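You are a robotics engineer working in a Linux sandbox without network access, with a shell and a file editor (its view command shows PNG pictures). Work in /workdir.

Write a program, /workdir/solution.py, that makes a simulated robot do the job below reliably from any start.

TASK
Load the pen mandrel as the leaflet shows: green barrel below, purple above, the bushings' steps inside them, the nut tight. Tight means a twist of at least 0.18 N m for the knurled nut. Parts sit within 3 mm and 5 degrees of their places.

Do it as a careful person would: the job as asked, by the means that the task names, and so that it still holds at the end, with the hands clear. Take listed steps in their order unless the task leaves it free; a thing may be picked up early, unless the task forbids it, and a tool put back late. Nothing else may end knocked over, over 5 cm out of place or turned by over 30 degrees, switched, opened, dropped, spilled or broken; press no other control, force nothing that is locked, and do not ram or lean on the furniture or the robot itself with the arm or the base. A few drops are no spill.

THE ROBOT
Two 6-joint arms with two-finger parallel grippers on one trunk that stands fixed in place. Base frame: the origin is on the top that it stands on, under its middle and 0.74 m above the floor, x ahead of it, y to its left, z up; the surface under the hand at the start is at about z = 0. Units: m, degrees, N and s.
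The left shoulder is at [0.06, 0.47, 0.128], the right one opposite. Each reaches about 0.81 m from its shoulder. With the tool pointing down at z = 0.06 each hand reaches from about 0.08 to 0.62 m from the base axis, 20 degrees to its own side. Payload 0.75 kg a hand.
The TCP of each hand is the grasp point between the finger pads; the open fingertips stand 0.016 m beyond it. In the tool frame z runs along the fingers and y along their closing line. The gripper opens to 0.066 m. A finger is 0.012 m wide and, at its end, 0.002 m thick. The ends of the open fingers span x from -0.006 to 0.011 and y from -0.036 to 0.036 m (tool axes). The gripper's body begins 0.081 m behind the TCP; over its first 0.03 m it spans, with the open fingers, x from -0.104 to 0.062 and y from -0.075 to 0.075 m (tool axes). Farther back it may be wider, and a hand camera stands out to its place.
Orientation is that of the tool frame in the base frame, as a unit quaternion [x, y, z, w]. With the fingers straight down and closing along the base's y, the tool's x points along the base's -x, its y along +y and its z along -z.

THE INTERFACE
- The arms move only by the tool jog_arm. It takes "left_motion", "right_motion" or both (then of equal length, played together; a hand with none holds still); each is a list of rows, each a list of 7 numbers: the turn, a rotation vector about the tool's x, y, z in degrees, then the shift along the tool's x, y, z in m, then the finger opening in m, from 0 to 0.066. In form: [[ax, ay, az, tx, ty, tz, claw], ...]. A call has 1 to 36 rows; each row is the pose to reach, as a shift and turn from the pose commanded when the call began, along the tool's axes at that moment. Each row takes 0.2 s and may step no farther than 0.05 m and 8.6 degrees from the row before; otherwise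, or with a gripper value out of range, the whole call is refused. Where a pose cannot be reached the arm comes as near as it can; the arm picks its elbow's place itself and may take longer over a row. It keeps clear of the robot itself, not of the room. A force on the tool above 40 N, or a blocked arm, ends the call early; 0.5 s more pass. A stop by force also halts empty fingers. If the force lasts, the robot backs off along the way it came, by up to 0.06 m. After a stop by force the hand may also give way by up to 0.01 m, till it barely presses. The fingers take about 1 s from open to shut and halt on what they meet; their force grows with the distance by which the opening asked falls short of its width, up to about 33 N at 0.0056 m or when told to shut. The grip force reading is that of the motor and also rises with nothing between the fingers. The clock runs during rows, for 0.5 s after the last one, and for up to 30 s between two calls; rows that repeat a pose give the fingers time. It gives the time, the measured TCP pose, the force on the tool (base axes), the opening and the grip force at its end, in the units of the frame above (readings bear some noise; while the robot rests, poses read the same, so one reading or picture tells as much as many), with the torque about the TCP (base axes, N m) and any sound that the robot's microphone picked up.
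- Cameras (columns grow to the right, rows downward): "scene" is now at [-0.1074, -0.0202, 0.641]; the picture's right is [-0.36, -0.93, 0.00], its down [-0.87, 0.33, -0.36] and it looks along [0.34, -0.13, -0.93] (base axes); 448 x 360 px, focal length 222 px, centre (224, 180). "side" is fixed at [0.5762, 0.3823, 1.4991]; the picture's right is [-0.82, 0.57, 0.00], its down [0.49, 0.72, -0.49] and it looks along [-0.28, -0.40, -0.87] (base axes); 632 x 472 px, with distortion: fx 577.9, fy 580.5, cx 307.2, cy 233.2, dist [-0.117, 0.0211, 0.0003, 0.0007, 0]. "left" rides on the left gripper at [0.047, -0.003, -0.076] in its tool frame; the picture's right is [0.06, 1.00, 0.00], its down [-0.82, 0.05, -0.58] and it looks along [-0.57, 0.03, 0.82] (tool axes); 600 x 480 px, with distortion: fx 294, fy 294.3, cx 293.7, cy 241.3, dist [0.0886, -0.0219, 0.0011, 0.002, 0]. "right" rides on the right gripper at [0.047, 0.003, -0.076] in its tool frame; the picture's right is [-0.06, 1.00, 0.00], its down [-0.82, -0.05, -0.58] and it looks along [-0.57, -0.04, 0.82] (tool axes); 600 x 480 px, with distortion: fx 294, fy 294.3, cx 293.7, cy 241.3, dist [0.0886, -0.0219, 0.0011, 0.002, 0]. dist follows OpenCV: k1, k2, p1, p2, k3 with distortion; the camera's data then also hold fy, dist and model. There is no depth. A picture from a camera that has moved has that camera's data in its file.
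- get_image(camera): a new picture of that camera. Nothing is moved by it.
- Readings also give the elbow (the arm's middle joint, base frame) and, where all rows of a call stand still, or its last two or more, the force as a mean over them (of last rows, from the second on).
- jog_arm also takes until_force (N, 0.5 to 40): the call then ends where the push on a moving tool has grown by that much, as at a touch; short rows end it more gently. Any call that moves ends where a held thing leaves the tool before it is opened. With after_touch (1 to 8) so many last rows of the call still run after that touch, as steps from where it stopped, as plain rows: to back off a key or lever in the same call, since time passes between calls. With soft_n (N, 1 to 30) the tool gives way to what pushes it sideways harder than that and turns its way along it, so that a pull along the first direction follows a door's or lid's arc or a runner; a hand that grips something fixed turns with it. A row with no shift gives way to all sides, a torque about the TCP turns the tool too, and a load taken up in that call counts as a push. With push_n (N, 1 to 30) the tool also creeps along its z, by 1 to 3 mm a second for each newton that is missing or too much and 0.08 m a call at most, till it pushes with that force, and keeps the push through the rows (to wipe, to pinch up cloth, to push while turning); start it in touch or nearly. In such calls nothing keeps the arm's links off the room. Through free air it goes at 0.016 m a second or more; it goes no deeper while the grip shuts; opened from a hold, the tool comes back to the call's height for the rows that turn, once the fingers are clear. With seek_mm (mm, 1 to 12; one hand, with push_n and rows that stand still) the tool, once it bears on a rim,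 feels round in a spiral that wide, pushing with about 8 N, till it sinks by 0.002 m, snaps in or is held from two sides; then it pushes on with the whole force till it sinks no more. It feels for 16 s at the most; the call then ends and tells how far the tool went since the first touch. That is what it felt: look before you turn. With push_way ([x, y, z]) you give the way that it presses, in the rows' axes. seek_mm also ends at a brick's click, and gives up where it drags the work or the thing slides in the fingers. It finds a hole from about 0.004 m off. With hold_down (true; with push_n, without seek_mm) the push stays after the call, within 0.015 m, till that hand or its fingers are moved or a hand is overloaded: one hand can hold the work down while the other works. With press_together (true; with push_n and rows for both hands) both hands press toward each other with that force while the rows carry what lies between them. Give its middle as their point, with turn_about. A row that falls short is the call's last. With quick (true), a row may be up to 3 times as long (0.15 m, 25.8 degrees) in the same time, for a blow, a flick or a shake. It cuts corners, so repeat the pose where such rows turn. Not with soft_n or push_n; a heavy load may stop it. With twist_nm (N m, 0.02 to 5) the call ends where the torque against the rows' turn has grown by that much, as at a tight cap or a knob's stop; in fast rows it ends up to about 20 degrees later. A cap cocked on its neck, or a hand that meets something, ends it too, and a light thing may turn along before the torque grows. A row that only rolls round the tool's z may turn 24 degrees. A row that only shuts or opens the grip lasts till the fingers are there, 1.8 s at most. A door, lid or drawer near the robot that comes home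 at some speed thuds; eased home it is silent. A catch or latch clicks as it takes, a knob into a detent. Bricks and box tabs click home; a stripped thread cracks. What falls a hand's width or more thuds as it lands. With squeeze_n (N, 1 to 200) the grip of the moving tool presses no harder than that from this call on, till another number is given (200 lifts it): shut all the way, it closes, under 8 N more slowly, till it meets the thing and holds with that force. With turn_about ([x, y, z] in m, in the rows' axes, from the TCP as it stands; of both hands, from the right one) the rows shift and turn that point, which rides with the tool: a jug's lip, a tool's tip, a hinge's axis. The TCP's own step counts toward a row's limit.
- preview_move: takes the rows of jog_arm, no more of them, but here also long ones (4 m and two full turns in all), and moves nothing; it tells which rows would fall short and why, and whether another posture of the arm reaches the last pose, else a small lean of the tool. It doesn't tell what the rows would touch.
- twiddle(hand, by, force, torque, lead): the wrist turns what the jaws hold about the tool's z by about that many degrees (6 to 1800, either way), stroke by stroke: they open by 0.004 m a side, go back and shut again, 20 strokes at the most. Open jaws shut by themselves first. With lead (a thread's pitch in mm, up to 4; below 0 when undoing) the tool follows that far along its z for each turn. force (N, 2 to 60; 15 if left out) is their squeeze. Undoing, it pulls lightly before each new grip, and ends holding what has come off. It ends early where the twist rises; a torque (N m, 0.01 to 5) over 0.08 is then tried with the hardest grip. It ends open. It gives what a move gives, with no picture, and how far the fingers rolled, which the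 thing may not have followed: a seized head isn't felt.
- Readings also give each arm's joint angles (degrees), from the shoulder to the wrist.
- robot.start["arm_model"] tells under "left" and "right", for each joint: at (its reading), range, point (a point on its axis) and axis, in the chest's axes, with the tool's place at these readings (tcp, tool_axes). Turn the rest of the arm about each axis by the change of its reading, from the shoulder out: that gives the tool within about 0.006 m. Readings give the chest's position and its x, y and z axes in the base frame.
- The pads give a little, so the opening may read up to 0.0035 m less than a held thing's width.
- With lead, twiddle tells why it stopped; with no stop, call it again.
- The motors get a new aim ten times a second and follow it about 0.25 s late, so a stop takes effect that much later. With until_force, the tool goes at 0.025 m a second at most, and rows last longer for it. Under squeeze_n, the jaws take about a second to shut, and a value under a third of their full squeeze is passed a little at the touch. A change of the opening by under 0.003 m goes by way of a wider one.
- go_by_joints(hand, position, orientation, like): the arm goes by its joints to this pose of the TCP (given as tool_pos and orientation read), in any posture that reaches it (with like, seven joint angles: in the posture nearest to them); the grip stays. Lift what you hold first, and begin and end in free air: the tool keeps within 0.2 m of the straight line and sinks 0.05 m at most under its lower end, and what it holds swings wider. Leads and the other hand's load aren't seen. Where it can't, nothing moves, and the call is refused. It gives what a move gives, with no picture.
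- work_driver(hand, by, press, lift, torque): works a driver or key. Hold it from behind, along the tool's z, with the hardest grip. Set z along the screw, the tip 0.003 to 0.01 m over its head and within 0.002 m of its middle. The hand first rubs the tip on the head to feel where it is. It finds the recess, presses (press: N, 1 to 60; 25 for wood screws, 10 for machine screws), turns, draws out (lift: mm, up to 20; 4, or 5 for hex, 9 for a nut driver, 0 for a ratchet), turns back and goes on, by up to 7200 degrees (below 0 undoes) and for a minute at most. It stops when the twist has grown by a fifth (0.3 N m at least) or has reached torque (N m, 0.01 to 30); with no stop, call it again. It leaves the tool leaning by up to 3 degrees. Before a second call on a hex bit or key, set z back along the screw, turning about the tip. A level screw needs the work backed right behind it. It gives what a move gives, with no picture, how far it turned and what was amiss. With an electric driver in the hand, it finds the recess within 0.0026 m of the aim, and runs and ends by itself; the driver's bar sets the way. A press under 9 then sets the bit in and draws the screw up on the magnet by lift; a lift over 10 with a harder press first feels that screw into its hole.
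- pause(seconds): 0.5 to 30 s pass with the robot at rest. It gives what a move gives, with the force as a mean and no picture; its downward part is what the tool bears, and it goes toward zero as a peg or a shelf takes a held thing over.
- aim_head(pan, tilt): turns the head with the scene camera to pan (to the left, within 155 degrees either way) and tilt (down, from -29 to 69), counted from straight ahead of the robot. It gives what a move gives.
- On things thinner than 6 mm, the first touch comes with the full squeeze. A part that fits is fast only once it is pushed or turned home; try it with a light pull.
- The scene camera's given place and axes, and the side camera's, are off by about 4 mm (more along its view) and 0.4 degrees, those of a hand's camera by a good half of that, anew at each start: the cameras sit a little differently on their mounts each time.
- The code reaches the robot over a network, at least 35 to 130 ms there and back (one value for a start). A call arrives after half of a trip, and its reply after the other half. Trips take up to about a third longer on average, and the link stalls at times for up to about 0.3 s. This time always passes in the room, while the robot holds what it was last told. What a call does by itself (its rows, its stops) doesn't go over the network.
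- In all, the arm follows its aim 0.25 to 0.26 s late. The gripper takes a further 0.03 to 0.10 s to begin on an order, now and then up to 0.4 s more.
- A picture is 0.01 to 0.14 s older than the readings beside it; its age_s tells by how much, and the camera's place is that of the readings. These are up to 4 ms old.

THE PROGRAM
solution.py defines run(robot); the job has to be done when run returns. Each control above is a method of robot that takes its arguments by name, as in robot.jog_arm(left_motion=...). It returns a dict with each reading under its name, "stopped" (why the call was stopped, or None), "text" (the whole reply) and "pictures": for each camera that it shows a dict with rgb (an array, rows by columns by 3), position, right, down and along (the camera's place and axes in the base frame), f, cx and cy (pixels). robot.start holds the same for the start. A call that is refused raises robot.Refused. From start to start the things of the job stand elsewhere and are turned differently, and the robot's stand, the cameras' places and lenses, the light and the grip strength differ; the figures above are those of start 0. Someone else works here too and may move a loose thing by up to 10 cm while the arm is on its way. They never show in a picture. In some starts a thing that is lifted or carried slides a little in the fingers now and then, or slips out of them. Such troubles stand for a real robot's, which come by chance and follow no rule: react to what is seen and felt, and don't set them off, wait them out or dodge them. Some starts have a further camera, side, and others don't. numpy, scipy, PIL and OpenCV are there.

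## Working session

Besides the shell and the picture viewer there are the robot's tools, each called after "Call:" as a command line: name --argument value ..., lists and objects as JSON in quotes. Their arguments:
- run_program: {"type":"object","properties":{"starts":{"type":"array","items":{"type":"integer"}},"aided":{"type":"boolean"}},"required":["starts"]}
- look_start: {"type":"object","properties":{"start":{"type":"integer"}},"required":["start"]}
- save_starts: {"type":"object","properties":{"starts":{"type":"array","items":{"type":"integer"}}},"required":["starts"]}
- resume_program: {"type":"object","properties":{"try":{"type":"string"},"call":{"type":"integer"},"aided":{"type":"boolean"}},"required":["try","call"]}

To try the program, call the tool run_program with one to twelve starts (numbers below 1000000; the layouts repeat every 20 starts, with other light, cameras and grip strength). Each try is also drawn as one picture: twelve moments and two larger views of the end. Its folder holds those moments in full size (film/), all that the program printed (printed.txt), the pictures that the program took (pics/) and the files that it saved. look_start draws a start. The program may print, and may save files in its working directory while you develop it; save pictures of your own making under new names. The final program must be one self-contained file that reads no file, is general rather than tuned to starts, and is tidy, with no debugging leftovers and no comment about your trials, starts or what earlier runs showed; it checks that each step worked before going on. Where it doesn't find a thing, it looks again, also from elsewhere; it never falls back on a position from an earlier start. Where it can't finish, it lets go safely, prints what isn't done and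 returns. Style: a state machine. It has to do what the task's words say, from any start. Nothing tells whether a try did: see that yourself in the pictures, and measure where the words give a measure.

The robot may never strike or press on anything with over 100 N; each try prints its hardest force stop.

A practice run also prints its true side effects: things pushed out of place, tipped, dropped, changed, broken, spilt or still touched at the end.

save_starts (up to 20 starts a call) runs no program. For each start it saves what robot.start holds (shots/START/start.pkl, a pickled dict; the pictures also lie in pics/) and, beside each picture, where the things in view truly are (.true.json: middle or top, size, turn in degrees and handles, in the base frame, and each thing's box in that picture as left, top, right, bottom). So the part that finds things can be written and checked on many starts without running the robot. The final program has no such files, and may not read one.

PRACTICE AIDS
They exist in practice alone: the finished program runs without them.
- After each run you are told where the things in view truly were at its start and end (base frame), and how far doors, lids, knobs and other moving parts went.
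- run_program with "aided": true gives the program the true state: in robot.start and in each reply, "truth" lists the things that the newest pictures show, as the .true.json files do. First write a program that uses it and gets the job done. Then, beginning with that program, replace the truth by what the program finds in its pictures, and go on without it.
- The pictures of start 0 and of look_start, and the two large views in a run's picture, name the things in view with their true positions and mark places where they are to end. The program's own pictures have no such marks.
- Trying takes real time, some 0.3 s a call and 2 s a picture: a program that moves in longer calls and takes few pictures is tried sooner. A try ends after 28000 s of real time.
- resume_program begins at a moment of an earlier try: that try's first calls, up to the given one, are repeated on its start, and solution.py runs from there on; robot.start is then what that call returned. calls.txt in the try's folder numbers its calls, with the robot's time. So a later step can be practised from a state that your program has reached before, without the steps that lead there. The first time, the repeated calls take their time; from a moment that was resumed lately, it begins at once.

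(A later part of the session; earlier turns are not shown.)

```bash
cd /workdir; cat src/a_geometry.py src/b_things.py src/c_picture.py
```

```text
"""Loads a pen mandrel with the right arm.

The arm's readings are first corrected against the hand camera. Then each part is found, picked up,
threaded on the rod, carried down to its seat and checked, and last the nut is screwed tight.
"""
from dataclasses import dataclass, field
from itertools import islice, product

import cv2
import numpy as np
from scipy import ndimage
from scipy.optimize import least_squares, linear_sum_assignment
from scipy.spatial.transform import Rotation

UP = np.array([0.0, 0.0, 1.0])
MM = 0.001


# ---------------------------------------------------------------- geometry

def unit(v):
    return v / (np.linalg.norm(v, axis=-1, keepdims=True) + 1e-12)


def turn(rotvec):
    return Rotation.from_rotvec(rotvec).as_matrix()


def rotvec(matrix):
    return Rotation.from_matrix(matrix).as_rotvec()


def heading(yaw):
    return np.array([np.cos(np.radians(yaw)), np.sin(np.radians(yaw)), 0.0])


def bearing(v):
    return float(np.degrees(np.arctan2(v[1], v[0])))


def angle(a, b):
    return float(np.degrees(np.arccos(np.clip(unit(a) @ unit(b), -1, 1))))


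def apart(a, b):
    """The level distance between two points."""
    return float(np.linalg.norm((a - b)[:2]))


def at_height(p, z):
    return np.array([p[0], p[1], z])


def tool_axes(yaw, lean=0.0):
    """The tool pointing down with its camera looking toward yaw; lean swings the fingers that way."""
    return Rotation.from_euler("ZY", [yaw, 180 - lean], degrees=True).as_matrix()


def upright_lean(axis):
    """The tool's lean at which an axis, given in the tool's frame, points up."""
    return np.degrees(np.arctan2(-axis[0], -axis[2]))


def line(a, b, count):
    """Points along an edge, each row with the edge's direction: [x, y, z, dx, dy, dz]."""
    a, b = np.asarray(a, float), np.asarray(b, float)
    share = (np.arange(count)[:, None] + 0.5) / count
    return np.hstack([a + (b - a) * share, np.tile(unit(b - a), (count, 1))])


def slab_edges(middle, yaw, length, width, bottom, top, eye, pitch):
    """The edges of a flat box that can be seen from eye."""
    along, across = heading(yaw) * length / 2, heading(yaw + 90) * width / 2
    edges = []
    for out, half in ((along, across), (across, -along), (-along, -across), (-across, along)):
        faces_eye = (eye - middle - out) @ out > 0
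        heights = [top] if not faces_eye else [bottom] if top - bottom < 4 * MM else [bottom, top]
        for z in heights:
            mid = at_height(middle, z) + out
            edges.append(line(mid - half, mid + half, int(2 * np.linalg.norm(half) / pitch)))
    return np.vstack(edges)


def twist(position, axes, to_position, to_axes):
    """The turn and the shift that lead from one pose to another."""
    return np.concatenate([rotvec(to_axes @ axes.T), to_position - position])


def twisted(position, axes, by):
    return position + by[3:], turn(by[:3]) @ axes


def raised(pose, by):
    return pose[0] + by * UP, pose[1]


def moved(edges, by, centre):
    """Edge rows after a twist about centre; several twists give as many copies."""
    by = np.asarray(by)
    back = np.swapaxes(turn(by[..., :3]), -1, -2)
    return np.concatenate([(edges[:, :3] - centre) @ back + centre + by[..., None, 3:], edges[:, 3:] @ back], axis=-1)


def shifted(edges, by):
    """Edge rows after a level shift or one in space; several shifts give as many copies."""
    by = np.asarray(by)
    return edges + np.concatenate([by, np.zeros((*by.shape[:-1], 6 - by.shape[-1]))], axis=-1)[..., None, :]


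def grid(reach, pitch):
    ticks = pitch * np.arange(-round(reach / pitch), round(reach / pitch) + 1)
    return np.stack(np.meshgrid(ticks, ticks), axis=-1).reshape(-1, 2)


def best_of(trials):
    """Of tuples that begin with a merit, the one with the highest."""
    return max(trials, key=lambda trial: trial[0])


def tamed(misfit, scale):
    """Residuals whose squares grow only slowly beyond scale, so that stray matches count little."""
    return np.sign(misfit) * scale * np.sqrt(np.log1p((misfit / scale) ** 2))


def climb(score, spread, widths, count=500):
    """The offsets, within about spread, that score best: found by sampling ever more narrowly."""
    draw = np.random.default_rng(0).multivariate_normal
    middle, scatter = np.zeros(len(spread)), np.eye(len(spread))
    for width in widths:
        trials = draw(middle, scatter, count)
        merit = score(trials * spread, width) * np.exp(-0.01 * (trials ** 2).sum(axis=1))
        best = trials[np.argsort(-merit)[:count // 12]]
        middle, scatter = best[:count // 24].mean(axis=0), 1.3 * np.cov(best.T) + 0.0004 * np.eye(len(spread))
    return middle * spread


class Body:
    """A turned shape, given in mm: outline (radius, height) from foot to top, sharp rims, and bore."""

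    def __init__(self, outline, rims, bore=0.0, pitch=1.5):
        self.radii, self.heights = np.array(outline, float).T * MM
        self.rims = np.array(rims, float).reshape(-1, 2) * MM
        self.bore, self.pitch = bore * MM, pitch * MM
        self.length, self.radius = self.heights[-1], self.radii.max()
        self.belly = self.heights[self.radii > self.radius - 0.1 * MM].mean()

    def hides(self, points, foot, axis, eye):
        """Which of the points lie behind this body."""
        steps = np.geomspace(0.7 * MM, 0.22, 48)[:, None, None]
        steps = np.minimum(steps, np.linalg.norm(eye - points, axis=1)[:, None])
        probes = points + steps * unit(eye - points) - foot
        height = probes @ axis
        radius = np.linalg.norm(probes - height[..., None] * axis, axis=-1)
        skin = 0.15 * MM
        inside = ((height > skin) & (height < self.length - skin) & (radius > self.bore)
                  & (radius < np.interp(height, self.heights, self.radii) - skin))
        return inside.any(axis=0)

    def edges(self, foot, axis, eye):
        """The silhouette and the rims that can be seen from eye."""
        eye_height = (eye - foot) @ axis
        near = eye - foot - eye_height * axis
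        distance, near = np.linalg.norm(near) + 1e-9, unit(near)
        side = np.cross(axis, near)
        edges = []
        for r0, r1, h0, h1 in zip(self.radii, self.radii[1:], self.heights, self.heights[1:]):
            count = int((h1 - h0) / self.pitch)
            if not count:
                continue
            slope = (r1 - r0) / (h1 - h0)
            h = h0 + (h1 - h0) * (np.arange(count)[:, None] + 0.5) / count
            r = r0 + slope * (h - h0)
            cos = (r + slope * (eye_height - h)) / distance
            for sign in (-1, 1):
                out = cos * near + sign * np.sqrt(np.maximum(1 - cos ** 2, 0)) * side
                rows = np.hstack([foot + r * out + h * axis, unit(axis + slope * out)])
                edges.append(rows[np.abs(cos[:, 0]) < 0.97])
        for r, h in self.rims:
            count = max(12, int(2 * np.pi * r / self.pitch))
            a = 2 * np.pi * (np.arange(count)[:, None] + 0.5) / count
            out = np.cos(a) * near + np.sin(a) * side
            edges.append(np.hstack([foot + r * out + h * axis, np.cross(axis, out)]))
        edges = np.vstack(edges)
        return edges[~self.hides(edges[:, :3], foot, axis, eye)]


@dataclass
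class Solid:
    """A body at a place."""
    body: Body
    foot: np.ndarray
    axis: np.ndarray = field(default_factory=UP.copy)

    @property
    def middle(self):
        return self.foot + self.axis * self.body.length / 2

    @property
    def top(self):
        return self.foot + self.axis * self.body.length

    @property
    def lowest(self):
        return self.foot[2] + (self.body.heights * self.axis[2] - self.body.radii * np.hypot(*self.axis[:2])).min()

    @property
    def upright(self):
        return self.axis[2] > 0.98

    @property
    def lies(self):
        """Whether it is on its side or leans on something."""
        return abs(self.axis[2]) < 0.98

    def reversed(self):
        return Solid(self.body, self.top, -self.axis)

    def edges(self, eye, others=()):
        return unhidden(self.body.edges(self.foot, self.axis, eye), eye, others)

    def moved(self, by, centre):
        row = moved(np.concatenate([self.foot, self.axis])[None], by, centre)[0]
        return Solid(self.body, row[:3], row[3:])

    def into(self, position, axes):
        return Solid(self.body, (self.foot - position) @ axes, self.axis @ axes)

    def out_of(self, position, axes):
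        return Solid(self.body, position + axes @ self.foot, axes @ self.axis)


def unhidden(edges, eye, solids):
    for solid in solids:
        edges = edges[~solid.body.hides(edges[:, :3], solid.foot, solid.axis, eye)]
    return edges


# ---------------------------------------------------------------- the things

BOARD_LENGTH, BOARD_WIDTH, BOARD_TOP = 0.56, 0.16, 0.014
BOARD_TINT = 0.195, -0.295   # log of red over green, and of blue over green
MAT_WIDTH, MAT_TOP = 0.14, 0.016

DISC = Body([(60, 0), (60, 18.5), (56, 22.2)], [(60, 0), (60, 18.5), (56, 22.2)], pitch=5)
COLLAR = Body([(11, 0), (11, 11.8)], [(11, 11.8)], pitch=3)
SHAFT = Body([(3.08, 0), (3.08, 171)], [], pitch=4)
THREAD = Body([(3.08, 0), (3.08, 14.7), (1.9, 16)], [(3.08, 14.7)], pitch=1)
THREAD_PITCH = 1.27 * MM
STEP = 7 * MM


@dataclass(eq=False)
class Kind:
    """A kind of part, with its foot being the end that goes on the rod first."""
    name: str
    body: Body
    colour: str
    grip: float             # how high over the foot the pads take it
    sunk: float = 0.0       # how far the foot goes into the part below it
    socketed: bool = False  # whether it is kept with its step in a socket

    @property
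    def reversible(self):
        return np.allclose(self.body.radii, self.body.radii[::-1], atol=0.01 * MM, rtol=0)


def barrel(length):
    heights = np.linspace(0, length, 10)
    radii = 10.2 - 1.5 * (2 * heights / length - 1) ** 2
    return Body(list(zip(radii, heights)), [(8.7, 0), (8.7, length), (5.55, 0), (5.55, length)], bore=5.3)


def bushing(step_below, step_above):
    low = 7 * step_below
    high = low + 14
    outline, rims = [(7.7, low), (7.7, high)], [(7.7, low), (7.7, high), (3.9, 0), (3.9, high + 7 * step_above)]
    if step_below:
        outline, rims = [(4.3, 0), (5.2, 2), (5.2, 7), *outline], [*rims, (5.2, low)]
    if step_above:
        outline, rims = [*outline, (5.2, high), (5.2, high + 5), (4.3, high + 7)], [*rims, (5.2, high)]
    return Body(outline, rims, bore=3.2, pitch=1.2)


SPACER = Kind("black spacer", Body([(9.1, 0), (9.1, 20)], [(9.1, 0), (9.1, 20), (3.45, 0), (3.45, 20)], 3.2),
              "black", 0.014)
STEP_UP = Kind("lower end bushing", bushing(False, True), "steel", 0.013)
DOUBLE = Kind("double bushing", bushing(True, True), "steel", 0.022, STEP, socketed=True)
STEP_DOWN = Kind("upper end bushing", bushing(True, False), "steel", 0.022, STEP, socketed=True)
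GREEN = Kind("green barrel", barrel(54), "green", 0.030, STEP)
PURPLE = Kind("purple barrel", barrel(44), "purple", 0.024, STEP)
NUT = Kind("knurled nut", Body([(8, 0), (8, 6), (13.8, 6), (13.8, 18)],
                               [(8, 0), (13.8, 6), (13.8, 18), (3.9, 0), (3.9, 18)], 3.0), "brass", 0.014)
ORDER = (SPACER, STEP_UP, GREEN, DOUBLE, PURPLE, STEP_DOWN, SPACER, NUT)

COLOURS = {
    "green": lambda red, blue, light: (red < -0.15) & (blue < -0.15),
    "purple": lambda red, blue, light: (red > 0.1) & (blue > 0.2),
    "brass": lambda red, blue, light: (red > 0.05) & (blue < -0.65),
    "black": lambda red, blue, light: (np.abs(red) < 0.17) & (np.abs(blue) < 0.24) & (light < 4.6),
    "steel": lambda red, blue, light: (np.abs(red) < 0.14) & (np.abs(blue) < 0.16),
    "wood": lambda red, blue, light: (np.abs(red - 0.25) < 0.15) & (np.abs(blue + 0.27) < 0.2),
    "mat": lambda red, blue, light: (red < -0.04) & (np.abs(blue) < 0.15),
}


# ---------------------------------------------------------------- pictures

class Picture:
    """A picture with its lens and its camera's pose, and the search for a model's edges in it."""

    def __init__(self, data):
        self.rgb = data["rgb"]
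        self.eye = np.array(data["position"], float)
        self.axes = Rotation.from_matrix(np.array([data["right"], data["down"], data["along"]]).T).as_matrix()
        self.focal = np.array([data["f"], data.get("fy", data["f"])])
        self.centre = np.array([data["cx"], data["cy"]])
        self.dist = np.array(data.get("dist", np.zeros(5)), float)
        self.size = np.array(self.rgb.shape[1::-1])
        self.tone = cv2.GaussianBlur(16 * np.sqrt(self.rgb.astype(np.float32) + 4), (0, 0), 0.7)
        light = np.log(cv2.GaussianBlur(self.rgb.astype(np.float32), (0, 0), 0.7) + 6)
        self.red, self.blue, self.light = light[..., 0] - light[..., 1], light[..., 2] - light[..., 1], light[..., 1]
        self.blocked = np.zeros(self.rgb.shape[:2], bool)

    def balance(self, wood):
        """Takes out the camera's colour cast, by points that lie on the board."""
        pixels = self.project(wood)
        columns, rows = pixels[self.shows(pixels)].astype(int).T
        if len(rows) > 40:
            for plane, usual in zip((self.red, self.blue), BOARD_TINT):
                plane -= np.clip(np.median(plane[rows, columns]) - usual, -0.12, 0.12)

    def project(self, points):
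        local = (points - self.eye) @ self.axes
        depth = np.maximum(local[..., 2], MM)
        x, y = local[..., 0] / depth, local[..., 1] / depth
        k1, k2, p1, p2, k3 = self.dist
        r2 = np.minimum(x * x + y * y, 2.5)
        gain = 1 + r2 * (k1 + r2 * (k2 + r2 * k3))
        u = x * gain + 2 * p1 * x * y + p2 * (r2 + 2 * np.minimum(x * x, 2.5))
        v = y * gain + 2 * p2 * x * y + p1 * (r2 + 2 * np.minimum(y * y, 2.5))
        return np.clip(np.stack([u, v], axis=-1) * self.focal + self.centre, -3000, 3000)

    def on_plane(self, pixel, z):
        """Where the ray through a pixel meets the level plane at z, or several such; None if it never does."""
        matrix = np.array([[self.focal[0], 0, self.centre[0]], [0, self.focal[1], self.centre[1]], [0, 0, 1]])
        ideal = cv2.undistortPoints(np.array([[pixel]], float), matrix, self.dist).ravel()
        ray = self.axes @ np.append(ideal, 1)
        return self.eye + np.multiply.outer(z - self.eye[2], ray / ray[2]) if ray[2] < -0.05 else None

    def shows(self, pixels):
        inside = ((pixels > 2) & (pixels < self.size - 3)).all(axis=-1)
        index = np.clip(pixels, 0, self.size - 1).astype(int)
        return inside & ~self.blocked[index[..., 1], index[..., 0]]

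    @staticmethod
    def sample(image, pixels):
        flat = pixels.reshape(-1, pixels.shape[-2], 2).astype(np.float32)
        values = cv2.remap(image, flat[..., 0], flat[..., 1], cv2.INTER_LINEAR, borderMode=cv2.BORDER_REPLICATE)
        return values.reshape(pixels.shape[:-1] + image.shape[2:])

    def trace(self, edges):
        """The pixels of edge points, and the unit normals there."""
        pixels = self.project(edges[..., :3])
        along = unit(self.project(edges[..., :3] + 1e-4 * edges[..., 3:]) - pixels)
        return pixels, np.stack([-along[..., 1], along[..., 0]], axis=-1)

    def support(self, edges, width=1.0):
        """How well each set of edge points lies on edges of the picture that run the same way, 0 to 1."""
        pixels, normals = self.trace(edges)
        along = normals[..., ::-1] * [1, -1]
        across, lengthwise = (np.linalg.norm(self.sample(self.tone, pixels + width * way)
                                             - self.sample(self.tone, pixels - width * way), axis=-1)
                              for way in (normals, along))
        step = np.maximum(across - lengthwise - 1.5 * width, 0)
        shown = self.shows(pixels)
        return (step / (step + 10) * shown).sum(axis=-1) / np.maximum(shown.sum(axis=-1), 0.4 * shown.shape[-1])

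    def match(self, edges, reach):
        """For each edge point the picture's edge within reach pixels: its place, normal and weight."""
        pixels, normals = self.trace(edges)
        offsets = np.arange(-reach - 1, reach + 1.01, 0.5)
        probes = pixels[:, None] + offsets[:, None] * normals[:, None]
        along = (normals[:, ::-1] * [1, -1])[:, None]
        tone = sum(self.sample(self.tone, probes + k * along) for k in (-1, 0, 1)) / 3
        slope = np.linalg.norm(tone[:, 2:] - tone[:, :-2], axis=2)
        before, here, after = slope[:, :-2], slope[:, 1:-1], slope[:, 2:]
        offsets = offsets[2:-2]
        merit = np.minimum(here, 25) * np.exp(-(offsets / reach) ** 2) * ((here >= before) & (here >= after))
        best = np.arange(len(edges)), merit.argmax(axis=1)
        bend = np.minimum(before[best] - 2 * here[best] + after[best], -1e-6)
        offset = offsets[best[1]] + np.clip(0.25 * (before[best] - after[best]) / bend, -0.25, 0.25)
        weight = np.clip((here[best] - 2) / 8, 0, 1) * (merit[best] > 0) * self.shows(pixels)
        return pixels + offset[:, None] * normals, normals, weight

    def misfit(self, edges, matches):
        targets, normals, weight = matches
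        return ((self.project(edges[:, :3]) - targets) * normals).sum(axis=1) * weight

    def agreement(self, edges):
        """The share of the edge points in view that lie within a pixel of an edge of the picture."""
        targets, normals, weight = self.match(edges, 2.5)
        near = np.abs(self.misfit(edges, (targets, normals, 1))) < 1
        return (near & (weight > 0.25)).sum() / max(self.shows(self.project(edges[:, :3])).sum(), 20)

    def mask(self, colour):
        return COLOURS[colour](self.red, self.blue, self.light)

    def share(self, mask, points):
        """For each set of points, the share of those in view that lie in a mask."""
        pixels = self.project(points)
        index, shown = np.clip(np.round(pixels), 0, self.size - 1).astype(int), self.shows(pixels)
        return (mask[index[..., 1], index[..., 0]] & shown).sum(axis=-1) / np.maximum(shown.sum(axis=-1), 20)

    def covered_by(self, corners):
        """The mask of a flat shape with these corners."""
        rim = np.vstack([line(a, b, 12)[:, :3] for a, b in zip(corners, np.roll(corners, 1, axis=0))])
        mask = cv2.fillPoly(np.zeros(self.blocked.shape, np.uint8), [np.round(self.project(rim)).astype(np.int32)], 1)
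        return mask > 0

    def blobs(self, mask, least):
        """The middle pixel and the area of each patch of a mask."""
        _, _, stats, middles = cv2.connectedComponentsWithStats((mask & ~self.blocked).astype(np.uint8))
        return [(middle, area) for middle, area in zip(middles[1:], stats[1:, 4]) if area >= least]

    def scale(self, point):
        """Pixels to the metre at a point."""
        return self.focal[0] / max((point - self.eye) @ self.axes[:, 2], MM)
```

```bash
cd /workdir; cat src/d_arm.py src/e_scene.py
```

```text
# ---------------------------------------------------------------- the arm

class Trouble(Exception):
    """A step did not work."""


class Lost(Trouble):
    """The held part has left the fingers."""


class Moved(Trouble):
    """The mandrel is not where it was."""


class Arm:
    """The right arm. Its poses are the readings, corrected by what the hand camera has shown."""

    # How far each joint trails its command; for the shoulder, per metre of reach.
    PLAY = np.radians([0.2, 1.7, 0.58, 0.17, 0.25, 0.2])
    # The likely size of the errors: joint offsets, sag, the camera's tilt, the base's tilt and height.
    ERRORS = np.append(np.radians([1.5, 1.5, 2, 2, 4] + [2] * 3 + [0.4] * 3 + [0.4] * 2), 2 * MM)
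    WIDE = 0.066

    def __init__(self, robot):
        self.robot = robot
        model, chest = robot.start["arm_model"]["right"], np.array(robot.start["chest position"])
        self.real = [i for i, axis in enumerate(model["axis"]) if any(axis)]
        self.home = np.radians(model["at"])[self.real]
        self.home_tool = model["tcp"] + chest, Rotation.from_matrix(np.transpose(model["tool_axes"])).as_matrix()
        self.hinges = unit(np.array(model["axis"])[self.real])
        self.pivots = np.array(model["point"])[self.real] + chest
        self.shoulder = self.pivots[1]
        self.errors = np.zeros(len(self.ERRORS))
        self.lag = np.zeros(6)
        self.claw = self.WIDE
        self.held = None
        self.read(robot.start)
        self.mounts = []
        self.note_mount(Picture(robot.start["pictures"]["right"]))
        self.eye, self.view = self.nominal_eye, self.nominal_view

    # Kinematics

    def forward(self, joints):
        """The tool's position and axes at these joint angles, and its twist for a turn of each joint."""
        axes, shift, hinges, pivots = np.eye(3), np.zeros(3), [], []
        for hinge, pivot, step in zip(self.hinges, self.pivots, turn(self.hinges * (joints - self.home)[:, None])):
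            hinges.append(axes @ hinge)
            pivots.append(axes @ pivot + shift)
            axes, shift = axes @ step, shift + axes @ (pivot - step @ pivot)
        position = axes @ self.home_tool[0] + shift
        return position, axes @ self.home_tool[1], np.hstack([hinges, np.cross(hinges, position - pivots)]).T

    @staticmethod
    def joint_steps(jacobian, by):
        weights = np.array([0.2] * 3 + [1] * 3)
        weighted = jacobian * weights[:, None]
        return np.linalg.solve(weighted.T @ weighted + 4e-5 * np.eye(6), weighted.T @ (by * weights))

    def correction(self, joints, errors):
        """The shift and turn that take the tool from where it is read to where it is."""
        position, axes, jacobian = self.forward(joints)
        weight = -(jacobian[3:].T + np.cross(jacobian[:3].T, axes[:, 2] * -0.12))[:, 2]
        offsets = np.append(0, errors[:5])
        offsets[[1, 2, 4]] += errors[5:8] * weight[[1, 2, 4]]
        true_position, true_axes, _ = self.forward(joints + offsets)
        tilt = turn([*errors[11:13], 0])
        true_position = self.shoulder + tilt @ (true_position - self.shoulder) + errors[13] * UP
        spin = tilt @ true_axes @ axes.T
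        return true_position - spin @ position, spin

    def true_pose(self, reading, errors):
        joints, position, axes = reading
        shift, spin = self.correction(joints, errors)
        return shift + spin @ position, spin @ axes

    def read(self, reply):
        self.reading = (np.radians(reply["right_joint angles"])[self.real], np.array(reply["right_tool_pos"]),
                        Rotation.from_quat(reply["right_orientation"]).as_matrix())
        self.force, self.torque = np.array(reply["right_ft_force"]), np.array(reply["right_ft_torque"])
        self.opening = reply["right_opening"]

    @property
    def pose(self):
        return self.true_pose(self.reading, self.errors)

    @property
    def position(self):
        return self.pose[0]

    @property
    def axes(self):
        return self.pose[1]

    def outward(self, point):
        return bearing(point - self.shoulder)

    def elbow_height(self, pose):
        """How high the elbow stands with the tool at a pose."""
        elbow, wrist = self.pivots[[2, 4]]
        span = pose[0] - pose[1][:, 2] * np.linalg.norm(self.home_tool[0] - wrist) - self.shoulder
        upper, fore, reach = np.linalg.norm([elbow - self.shoulder, wrist - elbow, span], axis=1)
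        bend = np.arccos(min((upper ** 2 + reach ** 2 - fore ** 2) / (2 * upper * reach), 1))
        return self.shoulder[2] + upper * np.sin(np.arcsin(span[2] / reach) + bend)

    def gap(self, pose, balls):
        """The least distance from the hand at a pose to these balls: [x, y, z, radius]."""
        jaw = (self.claw or self.opening) / 2 / MM
        boxes = np.array([[-104, 62, 75, -250, -81], [20, 75, 25, -110, -60], [-35, 30, jaw + 32, -81, -45],
                          [-24, 20, jaw + 32, -45, -20], [-15, 13, jaw + 20, -20, -2], [-8, 11, jaw + 13, -2, 7],
                          [-4, 11, jaw + 7, 7, 16]]) * MM
        low, high = boxes[:, [0, 2, 3]] * [1, -1, 1], boxes[:, [1, 2, 4]]
        local = ((balls[:, :3] - pose[0]) @ pose[1])[:, None]
        return (np.linalg.norm(np.maximum(low - local, local - high).clip(0), axis=2) - balls[:, 3:]).min()

    # Motion

    def play(self, position):
        return self.PLAY * [1, np.linalg.norm((position - self.shoulder)[:2]), 1, 1, 1, 1]

    def plan(self, poses):
        """Rows through these poses, each leading the joints by their play; and the lead and travel at the end."""
        joints, lag, travel, last = self.reading[0], self.lag, np.zeros(6), self.pose
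        jacobian = self.forward(joints)[2]
        origin, frame = twisted(*self.reading[1:], jacobian @ lag)
        rows = []
        for pose in poses:
            steps = self.joint_steps(jacobian, twist(*last, *pose))
            joints, travel, last = joints + steps, travel * (travel * steps > 0) + steps, pose
            shift, spin = self.correction(joints, self.errors)
            aim = spin.T @ (pose[0] - shift), spin.T @ pose[1]
            *reached, jacobian = self.forward(joints)
            joints = joints + self.joint_steps(jacobian, twist(*reached, *aim))
            lag = np.clip(lag + 8 * steps, -self.play(pose[0]), self.play(pose[0]))
            position, axes = twisted(*aim, jacobian @ lag)
            rows.append([*np.degrees(rotvec(frame.T @ axes)), *(position - origin) @ frame, self.claw])
        return np.array(rows).tolist(), lag, travel

    def path(self, poses, pace, spin=6.5):
        """Poses on straight lines through the given ones, at most pace metres and spin degrees apart."""
        steps, last = [], self.pose
        for pose in poses:
            by = twist(*last, *pose)
            count = int(max(np.linalg.norm(by[3:]) / pace, np.degrees(np.linalg.norm(by[:3])) / spin)) + 1
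            steps += [twisted(*last, by * (k + 1) / count) for k in range(count)]
            last = pose
        return steps

    def call(self, control, **arguments):
        """Uses a control of the robot. Tells whether it ran to its end, and keeps the reply."""
        self.reply = control(**arguments)
        self.read(self.reply)
        if self.reply["stopped"]:
            self.lag = np.zeros(6)
        if self.held and self.opening < self.held.body.radius:
            raise Lost("the part left the fingers")
        return not self.reply["stopped"] and "out of reach" not in self.reply["text"]

    def follow(self, poses, **options):
        """Takes the tool through these poses, one to a row. Tells whether it got to the last."""
        for first in range(0, len(poses), 30):
            part = poses[first:first + 30]
            rows, lag, travel = self.plan(part)
            if not self.call(self.robot.jog_arm, right_motion=rows, **options):
                self.lag = lag * (not self.reply["stopped"])
                return False
            play = self.play(self.position)
            short = self.joint_steps(self.forward(self.reading[0])[2], twist(*self.pose, *part[-1]))
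            self.lag = np.where(np.abs(travel) > 2 * play, lag, np.clip(lag + short, -play, play))
        return True

    def move(self, *poses, pace=0.035, **options):
        return self.follow(self.path(poses, pace), **options)

    def settle(self, pose, within=0.7 * MM, tries=5):
        """Nudges the tool till it is at the pose or bears on something. Gives the distance that is left."""
        for _ in range(tries):
            off = twist(*self.pose, *pose)
            if np.linalg.norm(off * [0.05, 0.05, 0.02, 1, 1, 0.5]) < within or not self.move(pose):
                break
            if np.linalg.norm(self.force) > 18:
                break
        return np.linalg.norm(self.position - pose[0])

    def ease(self):
        """Lifts the tool till it bears on nothing."""
        for _ in range(4):
            if self.force[2] > 11:
                self.move(raised(self.pose, 1.5 * MM))

    def stay(self, rows, **options):
        return self.call(self.robot.jog_arm, right_motion=[[0, 0, 0, 0, 0, 0, self.claw]] * rows, **options)

    def roll(self, by, rows, **options):
        """Rolls the tool clockwise about its fingers. Tells whether it got all the way."""
        motion = [[0, 0, by * (row + 1) / rows, 0, 0, 0, self.claw] for row in range(rows)]
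        return self.call(self.robot.jog_arm, right_motion=motion, **options)

    def grip(self, claw, **options):
        self.claw = claw
        self.stay(3, **options)

    def in_reach(self, *poses):
        rows = self.plan(self.path(poses, 0.06, 20))[0]
        return "every row is in reach" in self.robot.preview_move(right_motion=rows[-36:])["text"]

    # The hand camera

    def note_mount(self, picture):
        """Averages where the robot believes its camera to sit on the tool."""
        _, position, axes = self.reading
        self.mounts.append(((picture.eye - position) @ axes, axes.T @ picture.axes))
        eyes, views = zip(*self.mounts)
        self.nominal_eye = np.mean(eyes, axis=0)
        self.nominal_view = Rotation.from_matrix(np.array(views)).mean().as_matrix()

    def picture(self, data=None):
        picture = Picture(data or self.robot.get_image(camera="right")["pictures"]["right"])
        self.note_mount(picture)
        axes = picture.axes @ self.nominal_view.T
        picture.reading = self.reading = self.reading[0], picture.eye - axes @ self.nominal_eye, axes
        self.place(picture, self.errors)
        self.mask_fingers(picture)
        return picture

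    def place(self, picture, errors):
        """Sets a picture's camera where these errors of the arm put it."""
        position, axes = self.true_pose(picture.reading, errors)
        axes = axes @ turn(errors[8:11])
        picture.eye, picture.axes = position + axes @ self.eye, axes @ self.view

    def finger_corners(self):
        """For each finger, in the tool frame: up its inner edge, its two tip corners, up its outer edge."""
        corners = np.array([[-15.6, 4.1, -24], [-0.7, -0.1, 16], [9.6, -0.1, 16], [12.1, 14.1, -4]]) * MM
        corners[:, 1] += self.opening / 2
        return corners * [1, -1, 1], corners

    def mask_fingers(self, picture):
        mask = np.zeros(picture.blocked.shape, np.uint8)
        width, height = picture.size
        position, axes = self.pose
        for corners, side in zip(self.finger_corners(), (0, width)):
            inner, near_tip, far_tip, _ = picture.project(position + corners @ axes.T)
            base = near_tip + (inner - near_tip) * (height - near_tip[1]) / (inner[1] - near_tip[1])
            outline = [base, near_tip, far_tip, (side, far_tip[1] + 20), (side, height)]
            cv2.fillPoly(mask, [np.round(outline).astype(np.int32)], 1)
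        picture.blocked = cv2.dilate(mask, np.ones((5, 5), np.uint8)) > 0

    def find_fingers(self, picture):
        """Learns from the fingers' outline where the camera really sits. Tells if the outline fits."""
        edges = np.vstack([line(a + (b - a) * 0.1, b + (a - b) * 0.1, 14) for corners in self.finger_corners()
                           for a, b in zip(corners, corners[1:])])
        picture.eye, picture.axes, picture.blocked = self.eye, self.view, picture.blocked & False
        shift = climb(lambda trials, width: picture.support(shifted(edges, -trials), width),
                      np.full(3, 3 * MM), (6, 5, 4, 3, 2, 1.5))
        for reach in (4, 2, 2):
            matches = picture.match(shifted(edges, -shift), reach)
            shift = least_squares(lambda x: picture.misfit(shifted(edges, -x), matches), shift,
                                  loss="cauchy", f_scale=0.4, x_scale=MM).x
        fits = picture.agreement(shifted(edges, -shift)) > 0.6
        if fits:
            self.eye = self.eye + shift
        return fits


# ---------------------------------------------------------------- the board and the stand

@dataclass
class Scene:
    """Where the board lies, where the mandrel stands on it, and how many parts are on their seats."""
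    board: np.ndarray
    yaw: float
    foot: np.ndarray
    loaded: int = 0

    def change(self, by):
        self.board, self.foot = self.board + [*by[:2], 0], self.foot + [*by[3:5], 0]
        self.yaw += np.degrees(by[2])

    def stand(self):
        solids, foot = [], self.foot
        for body in (DISC, COLLAR, SHAFT, THREAD):
            solids.append(Solid(body, foot))
            foot = solids[-1].top
        return solids

    def seats(self):
        """Every part as it is to sit on the rod."""
        solids, top = [], self.stand()[1].top
        for kind in ORDER:
            solids.append(Solid(kind.body, top - kind.sunk * UP))
            top = solids[-1].top
        return solids

    def stack(self):
        return self.seats()[:self.loaded]

    @property
    def tip(self):
        return self.stand()[-1].top

    def board_points(self):
        points = grid(BOARD_LENGTH / 2 - 0.01, 0.01)
        points = points[(np.abs(points[:, 0]) > MAT_WIDTH / 2) & (np.abs(points[:, 1]) < BOARD_WIDTH / 2 - 0.005)]
        return at_height(self.board, BOARD_TOP) + points @ [heading(self.yaw), heading(self.yaw + 90)]

    def mat_corners(self):
        middle = at_height(self.board, MAT_TOP)
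        return [middle + heading(self.yaw + yaw) * 0.75 * MAT_WIDTH for yaw in range(45, 360, 90)]

    def off_middle(self, point):
        return [abs((point - self.board) @ heading(self.yaw + quarter)) for quarter in (0, 90)]

    def surrounds(self, point):
        """Whether a part could stand at this point: on the board or near it, and beside the mandrel's base."""
        along, across = self.off_middle(point)
        return max(along - BOARD_LENGTH / 2, across - BOARD_WIDTH / 2) < 0.1 and apart(point, self.foot) > DISC.radius

    def ground(self, point):
        """The height of the mandrel's base, the mat, the board or the table under a point."""
        along, across = self.off_middle(point)
        if apart(point, self.foot) < DISC.radius:
            return MAT_TOP + DISC.length
        if max(along, across) < MAT_WIDTH / 2:
            return MAT_TOP
        return BOARD_TOP if along < BOARD_LENGTH / 2 and across < BOARD_WIDTH / 2 else 0.0

    def board_edges(self, eye):
        edges = np.vstack([slab_edges(self.board, self.yaw, BOARD_LENGTH, BOARD_WIDTH, 0, BOARD_TOP, eye, 0.012),
                           slab_edges(self.board, self.yaw, MAT_WIDTH, MAT_WIDTH, BOARD_TOP, MAT_TOP, eye, 0.005)])
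        return unhidden(edges, eye, self.stand()[:1])

    def stand_edges(self, eye, others=()):
        solids = self.stand()
        return np.vstack([solid.edges(eye, [*solids[1:], *self.stack(), *others]) for solid in solids])

    def stack_edges(self, eye, others=()):
        stack = self.stack()
        return [solid.edges(eye, [*stack, self.stand()[2], *others])[::3] for solid in stack]

    def edges(self, eye):
        return np.vstack([self.board_edges(eye), self.stand_edges(eye)])


def find_disc(picture):
    """The feet of all teal patches that have the size and the outline of the mandrel's base, best first."""
    teal = ndimage.binary_opening((picture.red < -0.16) & (np.abs(picture.blue) < 0.2))
    found = []
    for pixel, area in picture.blobs(teal, 150):
        middle = picture.on_plane(pixel, MAT_TOP + DISC.length * 0.7)
        if middle is None or not 0.3 < area / (np.pi * (DISC.radius * picture.scale(middle)) ** 2) < 1.8:
            continue
        foot = at_height(middle, MAT_TOP)
        edges = Solid(DISC, foot).edges(picture.eye)
        shift = climb(lambda trials, width: picture.support(shifted(edges, trials), width),
                      np.full(2, 8 * MM), (3, 2, 1), 240)
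        found.append((picture.support(shifted(edges, shift)), foot + [*shift, 0]))
    return [foot for _, foot in sorted(found, key=lambda item: -item[0])]


def find_scene(picture):
    """The mandrel on its board, as a picture from afar shows them; None if it doesn't."""
    for foot in find_disc(picture):
        shifts = grid(0.03, 0.006)
        trials = []
        for yaw in range(0, 180, 2):
            edges = Scene(foot, yaw, foot).board_edges(picture.eye)
            merit = picture.support(shifted(edges, shifts), 1.5)
            trials.append((merit.max(), yaw, tuple(shifts[merit.argmax()])))
        merit, yaw, shift = max(trials)
        if merit > 0.33:
            return Scene(foot + [*shift, 0], yaw, foot)
    return None


def align(picture, edges_from, spread):
    """Moves a picture's camera, within about spread, till the given edges lie on the picture's."""
    edges = edges_from(picture.eye)
    edges = edges[(np.abs(picture.project(edges[:, :3]) - picture.size / 2) < picture.size * 0.6).all(axis=1)]
    widths = np.geomspace(max(2, spread[0] * picture.focal[0] * 0.8), 1.5, 10)
    by = climb(lambda trials, width: picture.support(moved(edges, trials, picture.eye), width), spread, widths)
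    for reach in (4, 3, 2):
        matches = picture.match(moved(edges, by, picture.eye), reach)
        by = least_squares(lambda x: np.append(tamed(picture.misfit(moved(edges, x, picture.eye), matches), reach / 4),
                                               x / spread), by, x_scale=spread).x
    back = turn(-by[:3])
    picture.eye, picture.axes = picture.eye - back @ by[3:], back @ picture.axes


def calibrate(arm, scene, pictures):
    """Fits the arm's errors and the scene to pictures whose cameras have been aligned with it."""
    views = []
    for picture in pictures:
        board, stand = scene.board_edges(picture.eye), scene.stand_edges(picture.eye)
        views.append((picture, board, stand, picture.match(np.vstack([board, stand]), 2.5)))
    spread = np.append(arm.ERRORS, [0.02, 0.02, 0.1, 0.02, 0.02])

    def misfit(x):
        errors, (bx, by, spin, sx, sy) = x[:-5], x[-5:]
        rows = [x / spread]
        for picture, board, stand, matches in views:
            arm.place(picture, errors)
            edges = np.vstack([moved(board, [0, 0, spin, bx, by, 0], scene.board), stand + [sx, sy, 0, 0, 0, 0]])
            rows.append(0.3 * tamed(picture.misfit(edges, matches), 2))
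        return np.concatenate(rows)

    x = least_squares(misfit, np.append(arm.errors, np.zeros(5)), x_scale=spread, ftol=1e-4).x
    arm.errors = x[:-5]
    for picture in pictures:
        arm.place(picture, arm.errors)
    scene.change(x[-5:])
```

```bash
cd /workdir; cat src/f_parts.py
```

```text
# ---------------------------------------------------------------- the parts

LEAST_MERIT = 0.36   # how well a part's outline must fit from afar to be worth a closer look


@dataclass(eq=False)
class Sighting:
    """A loose part: for each kind that it might be, how well that fits and where it then stands."""
    merit: dict
    solid: dict

    @property
    def likeliest(self):
        return self.solid[max(self.merit, key=self.merit.get)]


def outline(kind, solid, eye, others=()):
    """The visible edges of a loose part; a step that it stands on is taken to be in its socket."""
    edges = solid.edges(eye, others)
    if kind.socketed and solid.axis[2] > 0.9:
        edges = edges[(edges[:, :3] - solid.foot) @ solid.axis > STEP - 0.1 * MM]
    return edges


def tint(picture, kind, solid):
    """The share of the part's patch in the picture that has the part's colour."""
    across = unit(np.cross(solid.axis, picture.eye - solid.foot))
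    points = np.array([solid.foot + solid.axis * solid.body.length * height + across * solid.body.radius * side
                       for height in np.linspace(0.4, 1, 7) for side in np.linspace(-0.8, 0.8, 7)])
    return picture.share(picture.mask(kind.colour), points)


def in_view(picture, solid):
    return picture.shows(picture.project(np.array([solid.foot, solid.middle, solid.top]))).sum() >= 2


def quality(picture, edges):
    return (picture.support(edges) + picture.agreement(edges)) / 2


def shifts_along(*directions):
    return np.hstack([np.zeros((len(directions), 3)), directions])


def turns_about(*rotvecs):
    return np.hstack([np.radians(rotvecs), np.zeros((len(rotvecs), 3))])


def refine(picture, edges, centre, ways, start=None):
    """The twist about centre that lays edges on the picture's: a sum of the given ways, each of its likely size."""
    x = np.zeros(len(ways)) if start is None else start
    for reach in (3, 2, 1.5):
        matches = picture.match(moved(edges, x @ ways, centre), reach)
        x = least_squares(lambda x: np.append(tamed(picture.misfit(moved(edges, x @ ways, centre), matches), 0.6), x),
                          x, ftol=1e-4).x
    return x @ ways


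def locate(picture, kind, solid, reach):
    """The standing part where the picture shows it, within reach of where it is expected, and how well it fits."""
    pitch = 1 / picture.scale(solid.middle)
    for span, width in ((reach, max(1.0, reach / pitch / 20)), (3 * pitch, 1.0)):
        shifts = grid(span, width * pitch)
        merit = picture.support(shifted(outline(kind, solid, picture.eye), shifts), width)
        solid = Solid(solid.body, solid.foot + [*shifts[merit.argmax()], 0], solid.axis)
    ways = shifts_along(*np.diag([3, 3, 0.7]) * MM)
    solid = solid.moved(refine(picture, outline(kind, solid, picture.eye), solid.middle, ways), solid.middle)
    return solid, quality(picture, outline(kind, solid, picture.eye))


def locate_held(picture, solid, axes, pads):
    """The part that is held at pads by a tool with these axes, which may have slid or tipped, and how well it fits."""
    across, closing, along = axes.T

    def fit(solid, give):
        ways = np.vstack([shifts_along(across * 2 * MM, closing * 0.6 * MM, along * give * MM),
                          turns_about(closing * 2 * give, across * 0.5)])
        for spread in (1.0, 0.25):
            steps = spread * np.linspace(-2.5, 2.5, 15)
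            trials = np.stack(np.meshgrid(steps, [0], steps, steps, [0]), axis=-1).reshape(-1, 5)
            merit = picture.support(moved(solid.edges(picture.eye)[::2], trials @ ways, pads), 1 + 1.5 * spread)
            best = (merit * np.exp(-0.01 * (trials ** 2).sum(axis=1))).argmax()
            solid = solid.moved(trials[best] @ ways, pads)
        solid = solid.moved(refine(picture, solid.edges(picture.eye), pads, ways), pads)
        return solid, quality(picture, solid.edges(picture.eye))

    as_gripped, slid = fit(solid, 0.3), fit(solid, 3)
    return slid if slid[1] > as_gripped[1] + 0.05 else as_gripped


def standing(kind, point, scene):
    return Solid(kind.body, at_height(point, scene.ground(point) + 2 * MM * kind.socketed))


def patches(picture, mask):
    return picture.blobs(ndimage.binary_opening(ndimage.binary_closing(mask, iterations=2)), 10)


def spots(pictures, scene, kind):
    """Where patches of a part's colour and size are on the board or near it, if they are parts that stand."""
    found, height = [], 0.7 * kind.body.length
    for picture in pictures:
        mask = picture.mask(kind.colour)
        if kind.colour in ("black", "steel"):
            mask &= ~picture.covered_by(scene.mat_corners())
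        for pixel, area in patches(picture, mask):
            point = picture.on_plane(pixel, BOARD_TOP + height)
            if point is not None and scene.surrounds(point) and 4.5 * MM < np.sqrt(area) / picture.scale(point) < 0.05:
                found.append(picture.on_plane(pixel, scene.ground(point) + height))
    return found


def clusters(points, width):
    """The middles of the groups of points, the fullest first."""
    while points:
        group = max(([other for other in points if apart(other, point) < width] for point in points), key=len)
        yield np.mean(group, axis=0)
        points = [point for point in points if not any(point is other for other in group)]


def weigh(pictures, kind, solid, others):
    """How well the nearest pictures together support a guess, and the place near it where they do."""
    shifts, votes, weights = grid(9 * MM, 0.75 * MM), [], []
    side = round(len(shifts) ** 0.5)
    pictures = [picture for picture in pictures if in_view(picture, solid)]
    pictures = sorted(pictures, key=lambda picture: np.linalg.norm(picture.eye - solid.foot))[:4]
    for picture in pictures:
        edges = outline(kind, solid, picture.eye, others)
        if len(edges) > 20:
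            merit = picture.support(shifted(edges[::len(edges) // 100 + 1], shifts)).reshape(side, side)
            votes.append(0.4 * merit + 0.6 * ndimage.maximum_filter(merit, 3))
            weights.append(picture.scale(solid.middle))
    if not votes:
        return 0.0, solid
    merit = np.average(votes, axis=0, weights=weights).ravel()
    solid = Solid(solid.body, solid.foot + [*shifts[merit.argmax()], 0], solid.axis)
    colour = np.mean([tint(picture, kind, solid) for picture in pictures])
    return merit.max() * min(1.0, 0.5 + colour / 0.5) * (1.0 if len(votes) > 1 else 0.8), solid


def find_parts(pictures, scene, kinds):
    """The parts of these kinds that the pictures show to stand on the board or near it."""
    rated = [(*weigh(pictures, kind, standing(kind, point, scene), scene.stand()), kind)
             for kind in kinds for point in clusters(spots(pictures, scene, kind), 5 * MM)]
    found = []
    for merit, solid, kind in sorted(rated, key=lambda item: -item[0]):
        same = [part for part in found if apart(part.likeliest.middle, solid.middle) < 14 * MM]
        if same:
            same[0].merit.setdefault(kind, merit)
            same[0].solid.setdefault(kind, solid)
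        elif merit > LEAST_MERIT:
            found.append(Sighting({kind: merit}, {kind: solid}))
    return found


def assign(sightings, wanted):
    """Shares the sightings out among the wanted kinds so that they fit best together: (kind, sighting) pairs."""
    merit = np.array([[part.merit.get(kind, 0.0) for part in sightings] for kind in wanted])
    return [(wanted[row], sightings[column]) for row, column in zip(*linear_sum_assignment(-merit ** 2))
            if merit[row, column] > LEAST_MERIT]


# ---------------------------------------------------------------- a part that has fallen

def off_mat(picture, colour, scene):
    """The mask of a colour, without the mat, whose grey is nearly that of some parts."""
    return picture.mask(colour) & ~(picture.mask("mat") & picture.covered_by(scene.mat_corners()))


def stray_spots(pictures, kind, scene):
    """The low points where rays through patches of a part's colour meet, the surest first. Print is left out."""
    rays, ring = [], np.array([heading(yaw) for yaw in range(0, 360, 10)]) * kind.body.length
    for picture in pictures:
        grey = off_mat(picture, "steel", scene)
        for pixel, area in patches(picture, off_mat(picture, kind.colour, scene)):
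            ray = picture.on_plane(pixel, np.arange(8, 60, 2) * MM)
            if ray is not None and 6 * MM < np.sqrt(area) / picture.scale(ray[0]) < 0.05:
                if picture.share(grey, ray[0] + ring) < 0.7:
                    rays.append(ray)
    rays = np.array(rays)
    while len(rays):
        gaps = np.linalg.norm(rays[:, None] - rays, axis=-1)
        votes = np.exp(-(gaps / (6 * MM)) ** 2).sum(axis=1)
        if votes.max() < 1.5:
            break
        best, level = np.unravel_index(votes.argmax(), votes.shape)
        near = gaps[best, :, level] < 10 * MM
        yield rays[near, level].mean(axis=0)
        rays = rays[~near]


def tilted(kind, middle, yaw, tilt):
    """The part with its top tilted toward yaw."""
    axis = heading(yaw) * np.sin(np.radians(tilt)) + UP * np.cos(np.radians(tilt))
    return Solid(kind.body, middle - axis * kind.body.length / 2, axis)


def view_of(picture, mask, solid, others):
    """How well a guess fits the edges and fills the colour that a picture shows near it, and the ray where it does."""
    ray = unit(solid.middle - picture.eye)
    side = unit(np.cross(ray, picture.axes[:, 1]))
    plane, circle = np.array([side, np.cross(ray, side)]), np.array([heading(yaw)[:2] for yaw in range(0, 360, 15)])
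    edges, shifts = solid.edges(picture.eye, others), grid(8 * MM, 0.75 * MM) @ plane
    if len(edges) < 20:
        return 0.0, ray
    extent = ((edges[:, :3] - solid.middle) @ (circle @ plane).T).max(axis=0)
    hull = circle @ plane * (extent / np.maximum(circle @ circle.T, 0.01)).min(axis=1)[:, None]
    inside, outside = (picture.share(mask, solid.middle + hull + margin * unit(hull) + shifts[:, None])
                       for margin in (-2.5 * MM, 1.5 * MM))
    merit = picture.support(shifted(edges[::len(edges) // 100 + 1], shifts)) * (0.8 + 0.4 * inside - 0.7 * outside)
    return merit.max(), unit(solid.middle + shifts[merit.argmax()] - picture.eye)


def locate_fallen(picture, kind, solid, scene):
    """The fallen part where the picture shows it, and how well it fits, allowing for its fainter outline."""
    merit, ray = view_of(picture, off_mat(picture, kind.colour, scene), solid, ())
    middle = picture.eye + ray * (solid.middle[2] - picture.eye[2]) / ray[2]
    return Solid(solid.body, solid.foot + middle - solid.middle, solid.axis), merit + 0.18


def weigh_fallen(pictures, kind, point, scene):
    """How well the nearest pictures support a part that has come to rest anyhow at a point, and how it then rests."""
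    pictures = [picture for picture in pictures
                if picture.shows(picture.project(point + np.vstack([np.eye(3), -np.eye(3)]) * 0.01)).all()]
    pictures = sorted(pictures, key=lambda picture: np.linalg.norm(picture.eye - point))[:5]
    masks, others = [off_mat(picture, kind.colour, scene) for picture in pictures], scene.stand() + scene.stack()
    if not pictures:
        return 0.0, standing(kind, point, scene)

    def rate(middle, yaw, tilt):
        solid = tilted(kind, middle, yaw, tilt)
        merits, rays = zip(*(view_of(picture, mask, solid, others) for picture, mask in zip(pictures, masks)))
        rows = [np.eye(3) - np.outer(ray, ray) for ray in rays] + [0.3 * np.outer(UP, UP)]
        places = [picture.eye for picture in pictures] + [middle + (scene.ground(middle) - solid.lowest) * UP]
        middle = np.linalg.solve(sum(rows), sum(row @ place for row, place in zip(rows, places)))
        return np.mean(merits) + 0.08 * (tilt % 90 == 0), middle, yaw, tilt

    guesses = [(0, 0), (0, 180), *product(range(0, 360, 40), (30, 150)), *product(range(0, 360, 20), (60, 90, 120))]
    trials = [rate(point, yaw, tilt) for yaw, tilt in guesses if tilt <= 90 or not kind.reversible]
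    for kept, step in ((5, 10), (2, 5), (1, 2.5)):
        trials = [best_of(rate(middle, *angles) for angles in grid(step, step) + [yaw, tilt])
                  for _, middle, yaw, tilt in sorted(trials, key=lambda trial: -trial[0])[:kept]]
    return trials[0][0], tilted(kind, *trials[0][1:])


def bare_places(pictures, scene, shoulder):
    """Places of the table at a handy distance from the arm with nothing but wood round them, the barest first."""
    masks, found = [picture.mask("wood") for picture in pictures], []
    for yaw in range(-80, 81, 10):
        place = at_height(shoulder + heading(yaw) * 0.33, 0)
        points = np.array([place + [*shift, 0] for shift in grid(0.1, 0.01)])
        shares = [picture.share(mask, points) for picture, mask in zip(pictures, masks)
                  if picture.shows(picture.project(place))]
        if shares and min(shares) > 0.9 and not any(map(scene.ground, points)):
            found.append((min(shares), place))
    return [place for _, place in sorted(found, key=lambda item: -item[0])]
```

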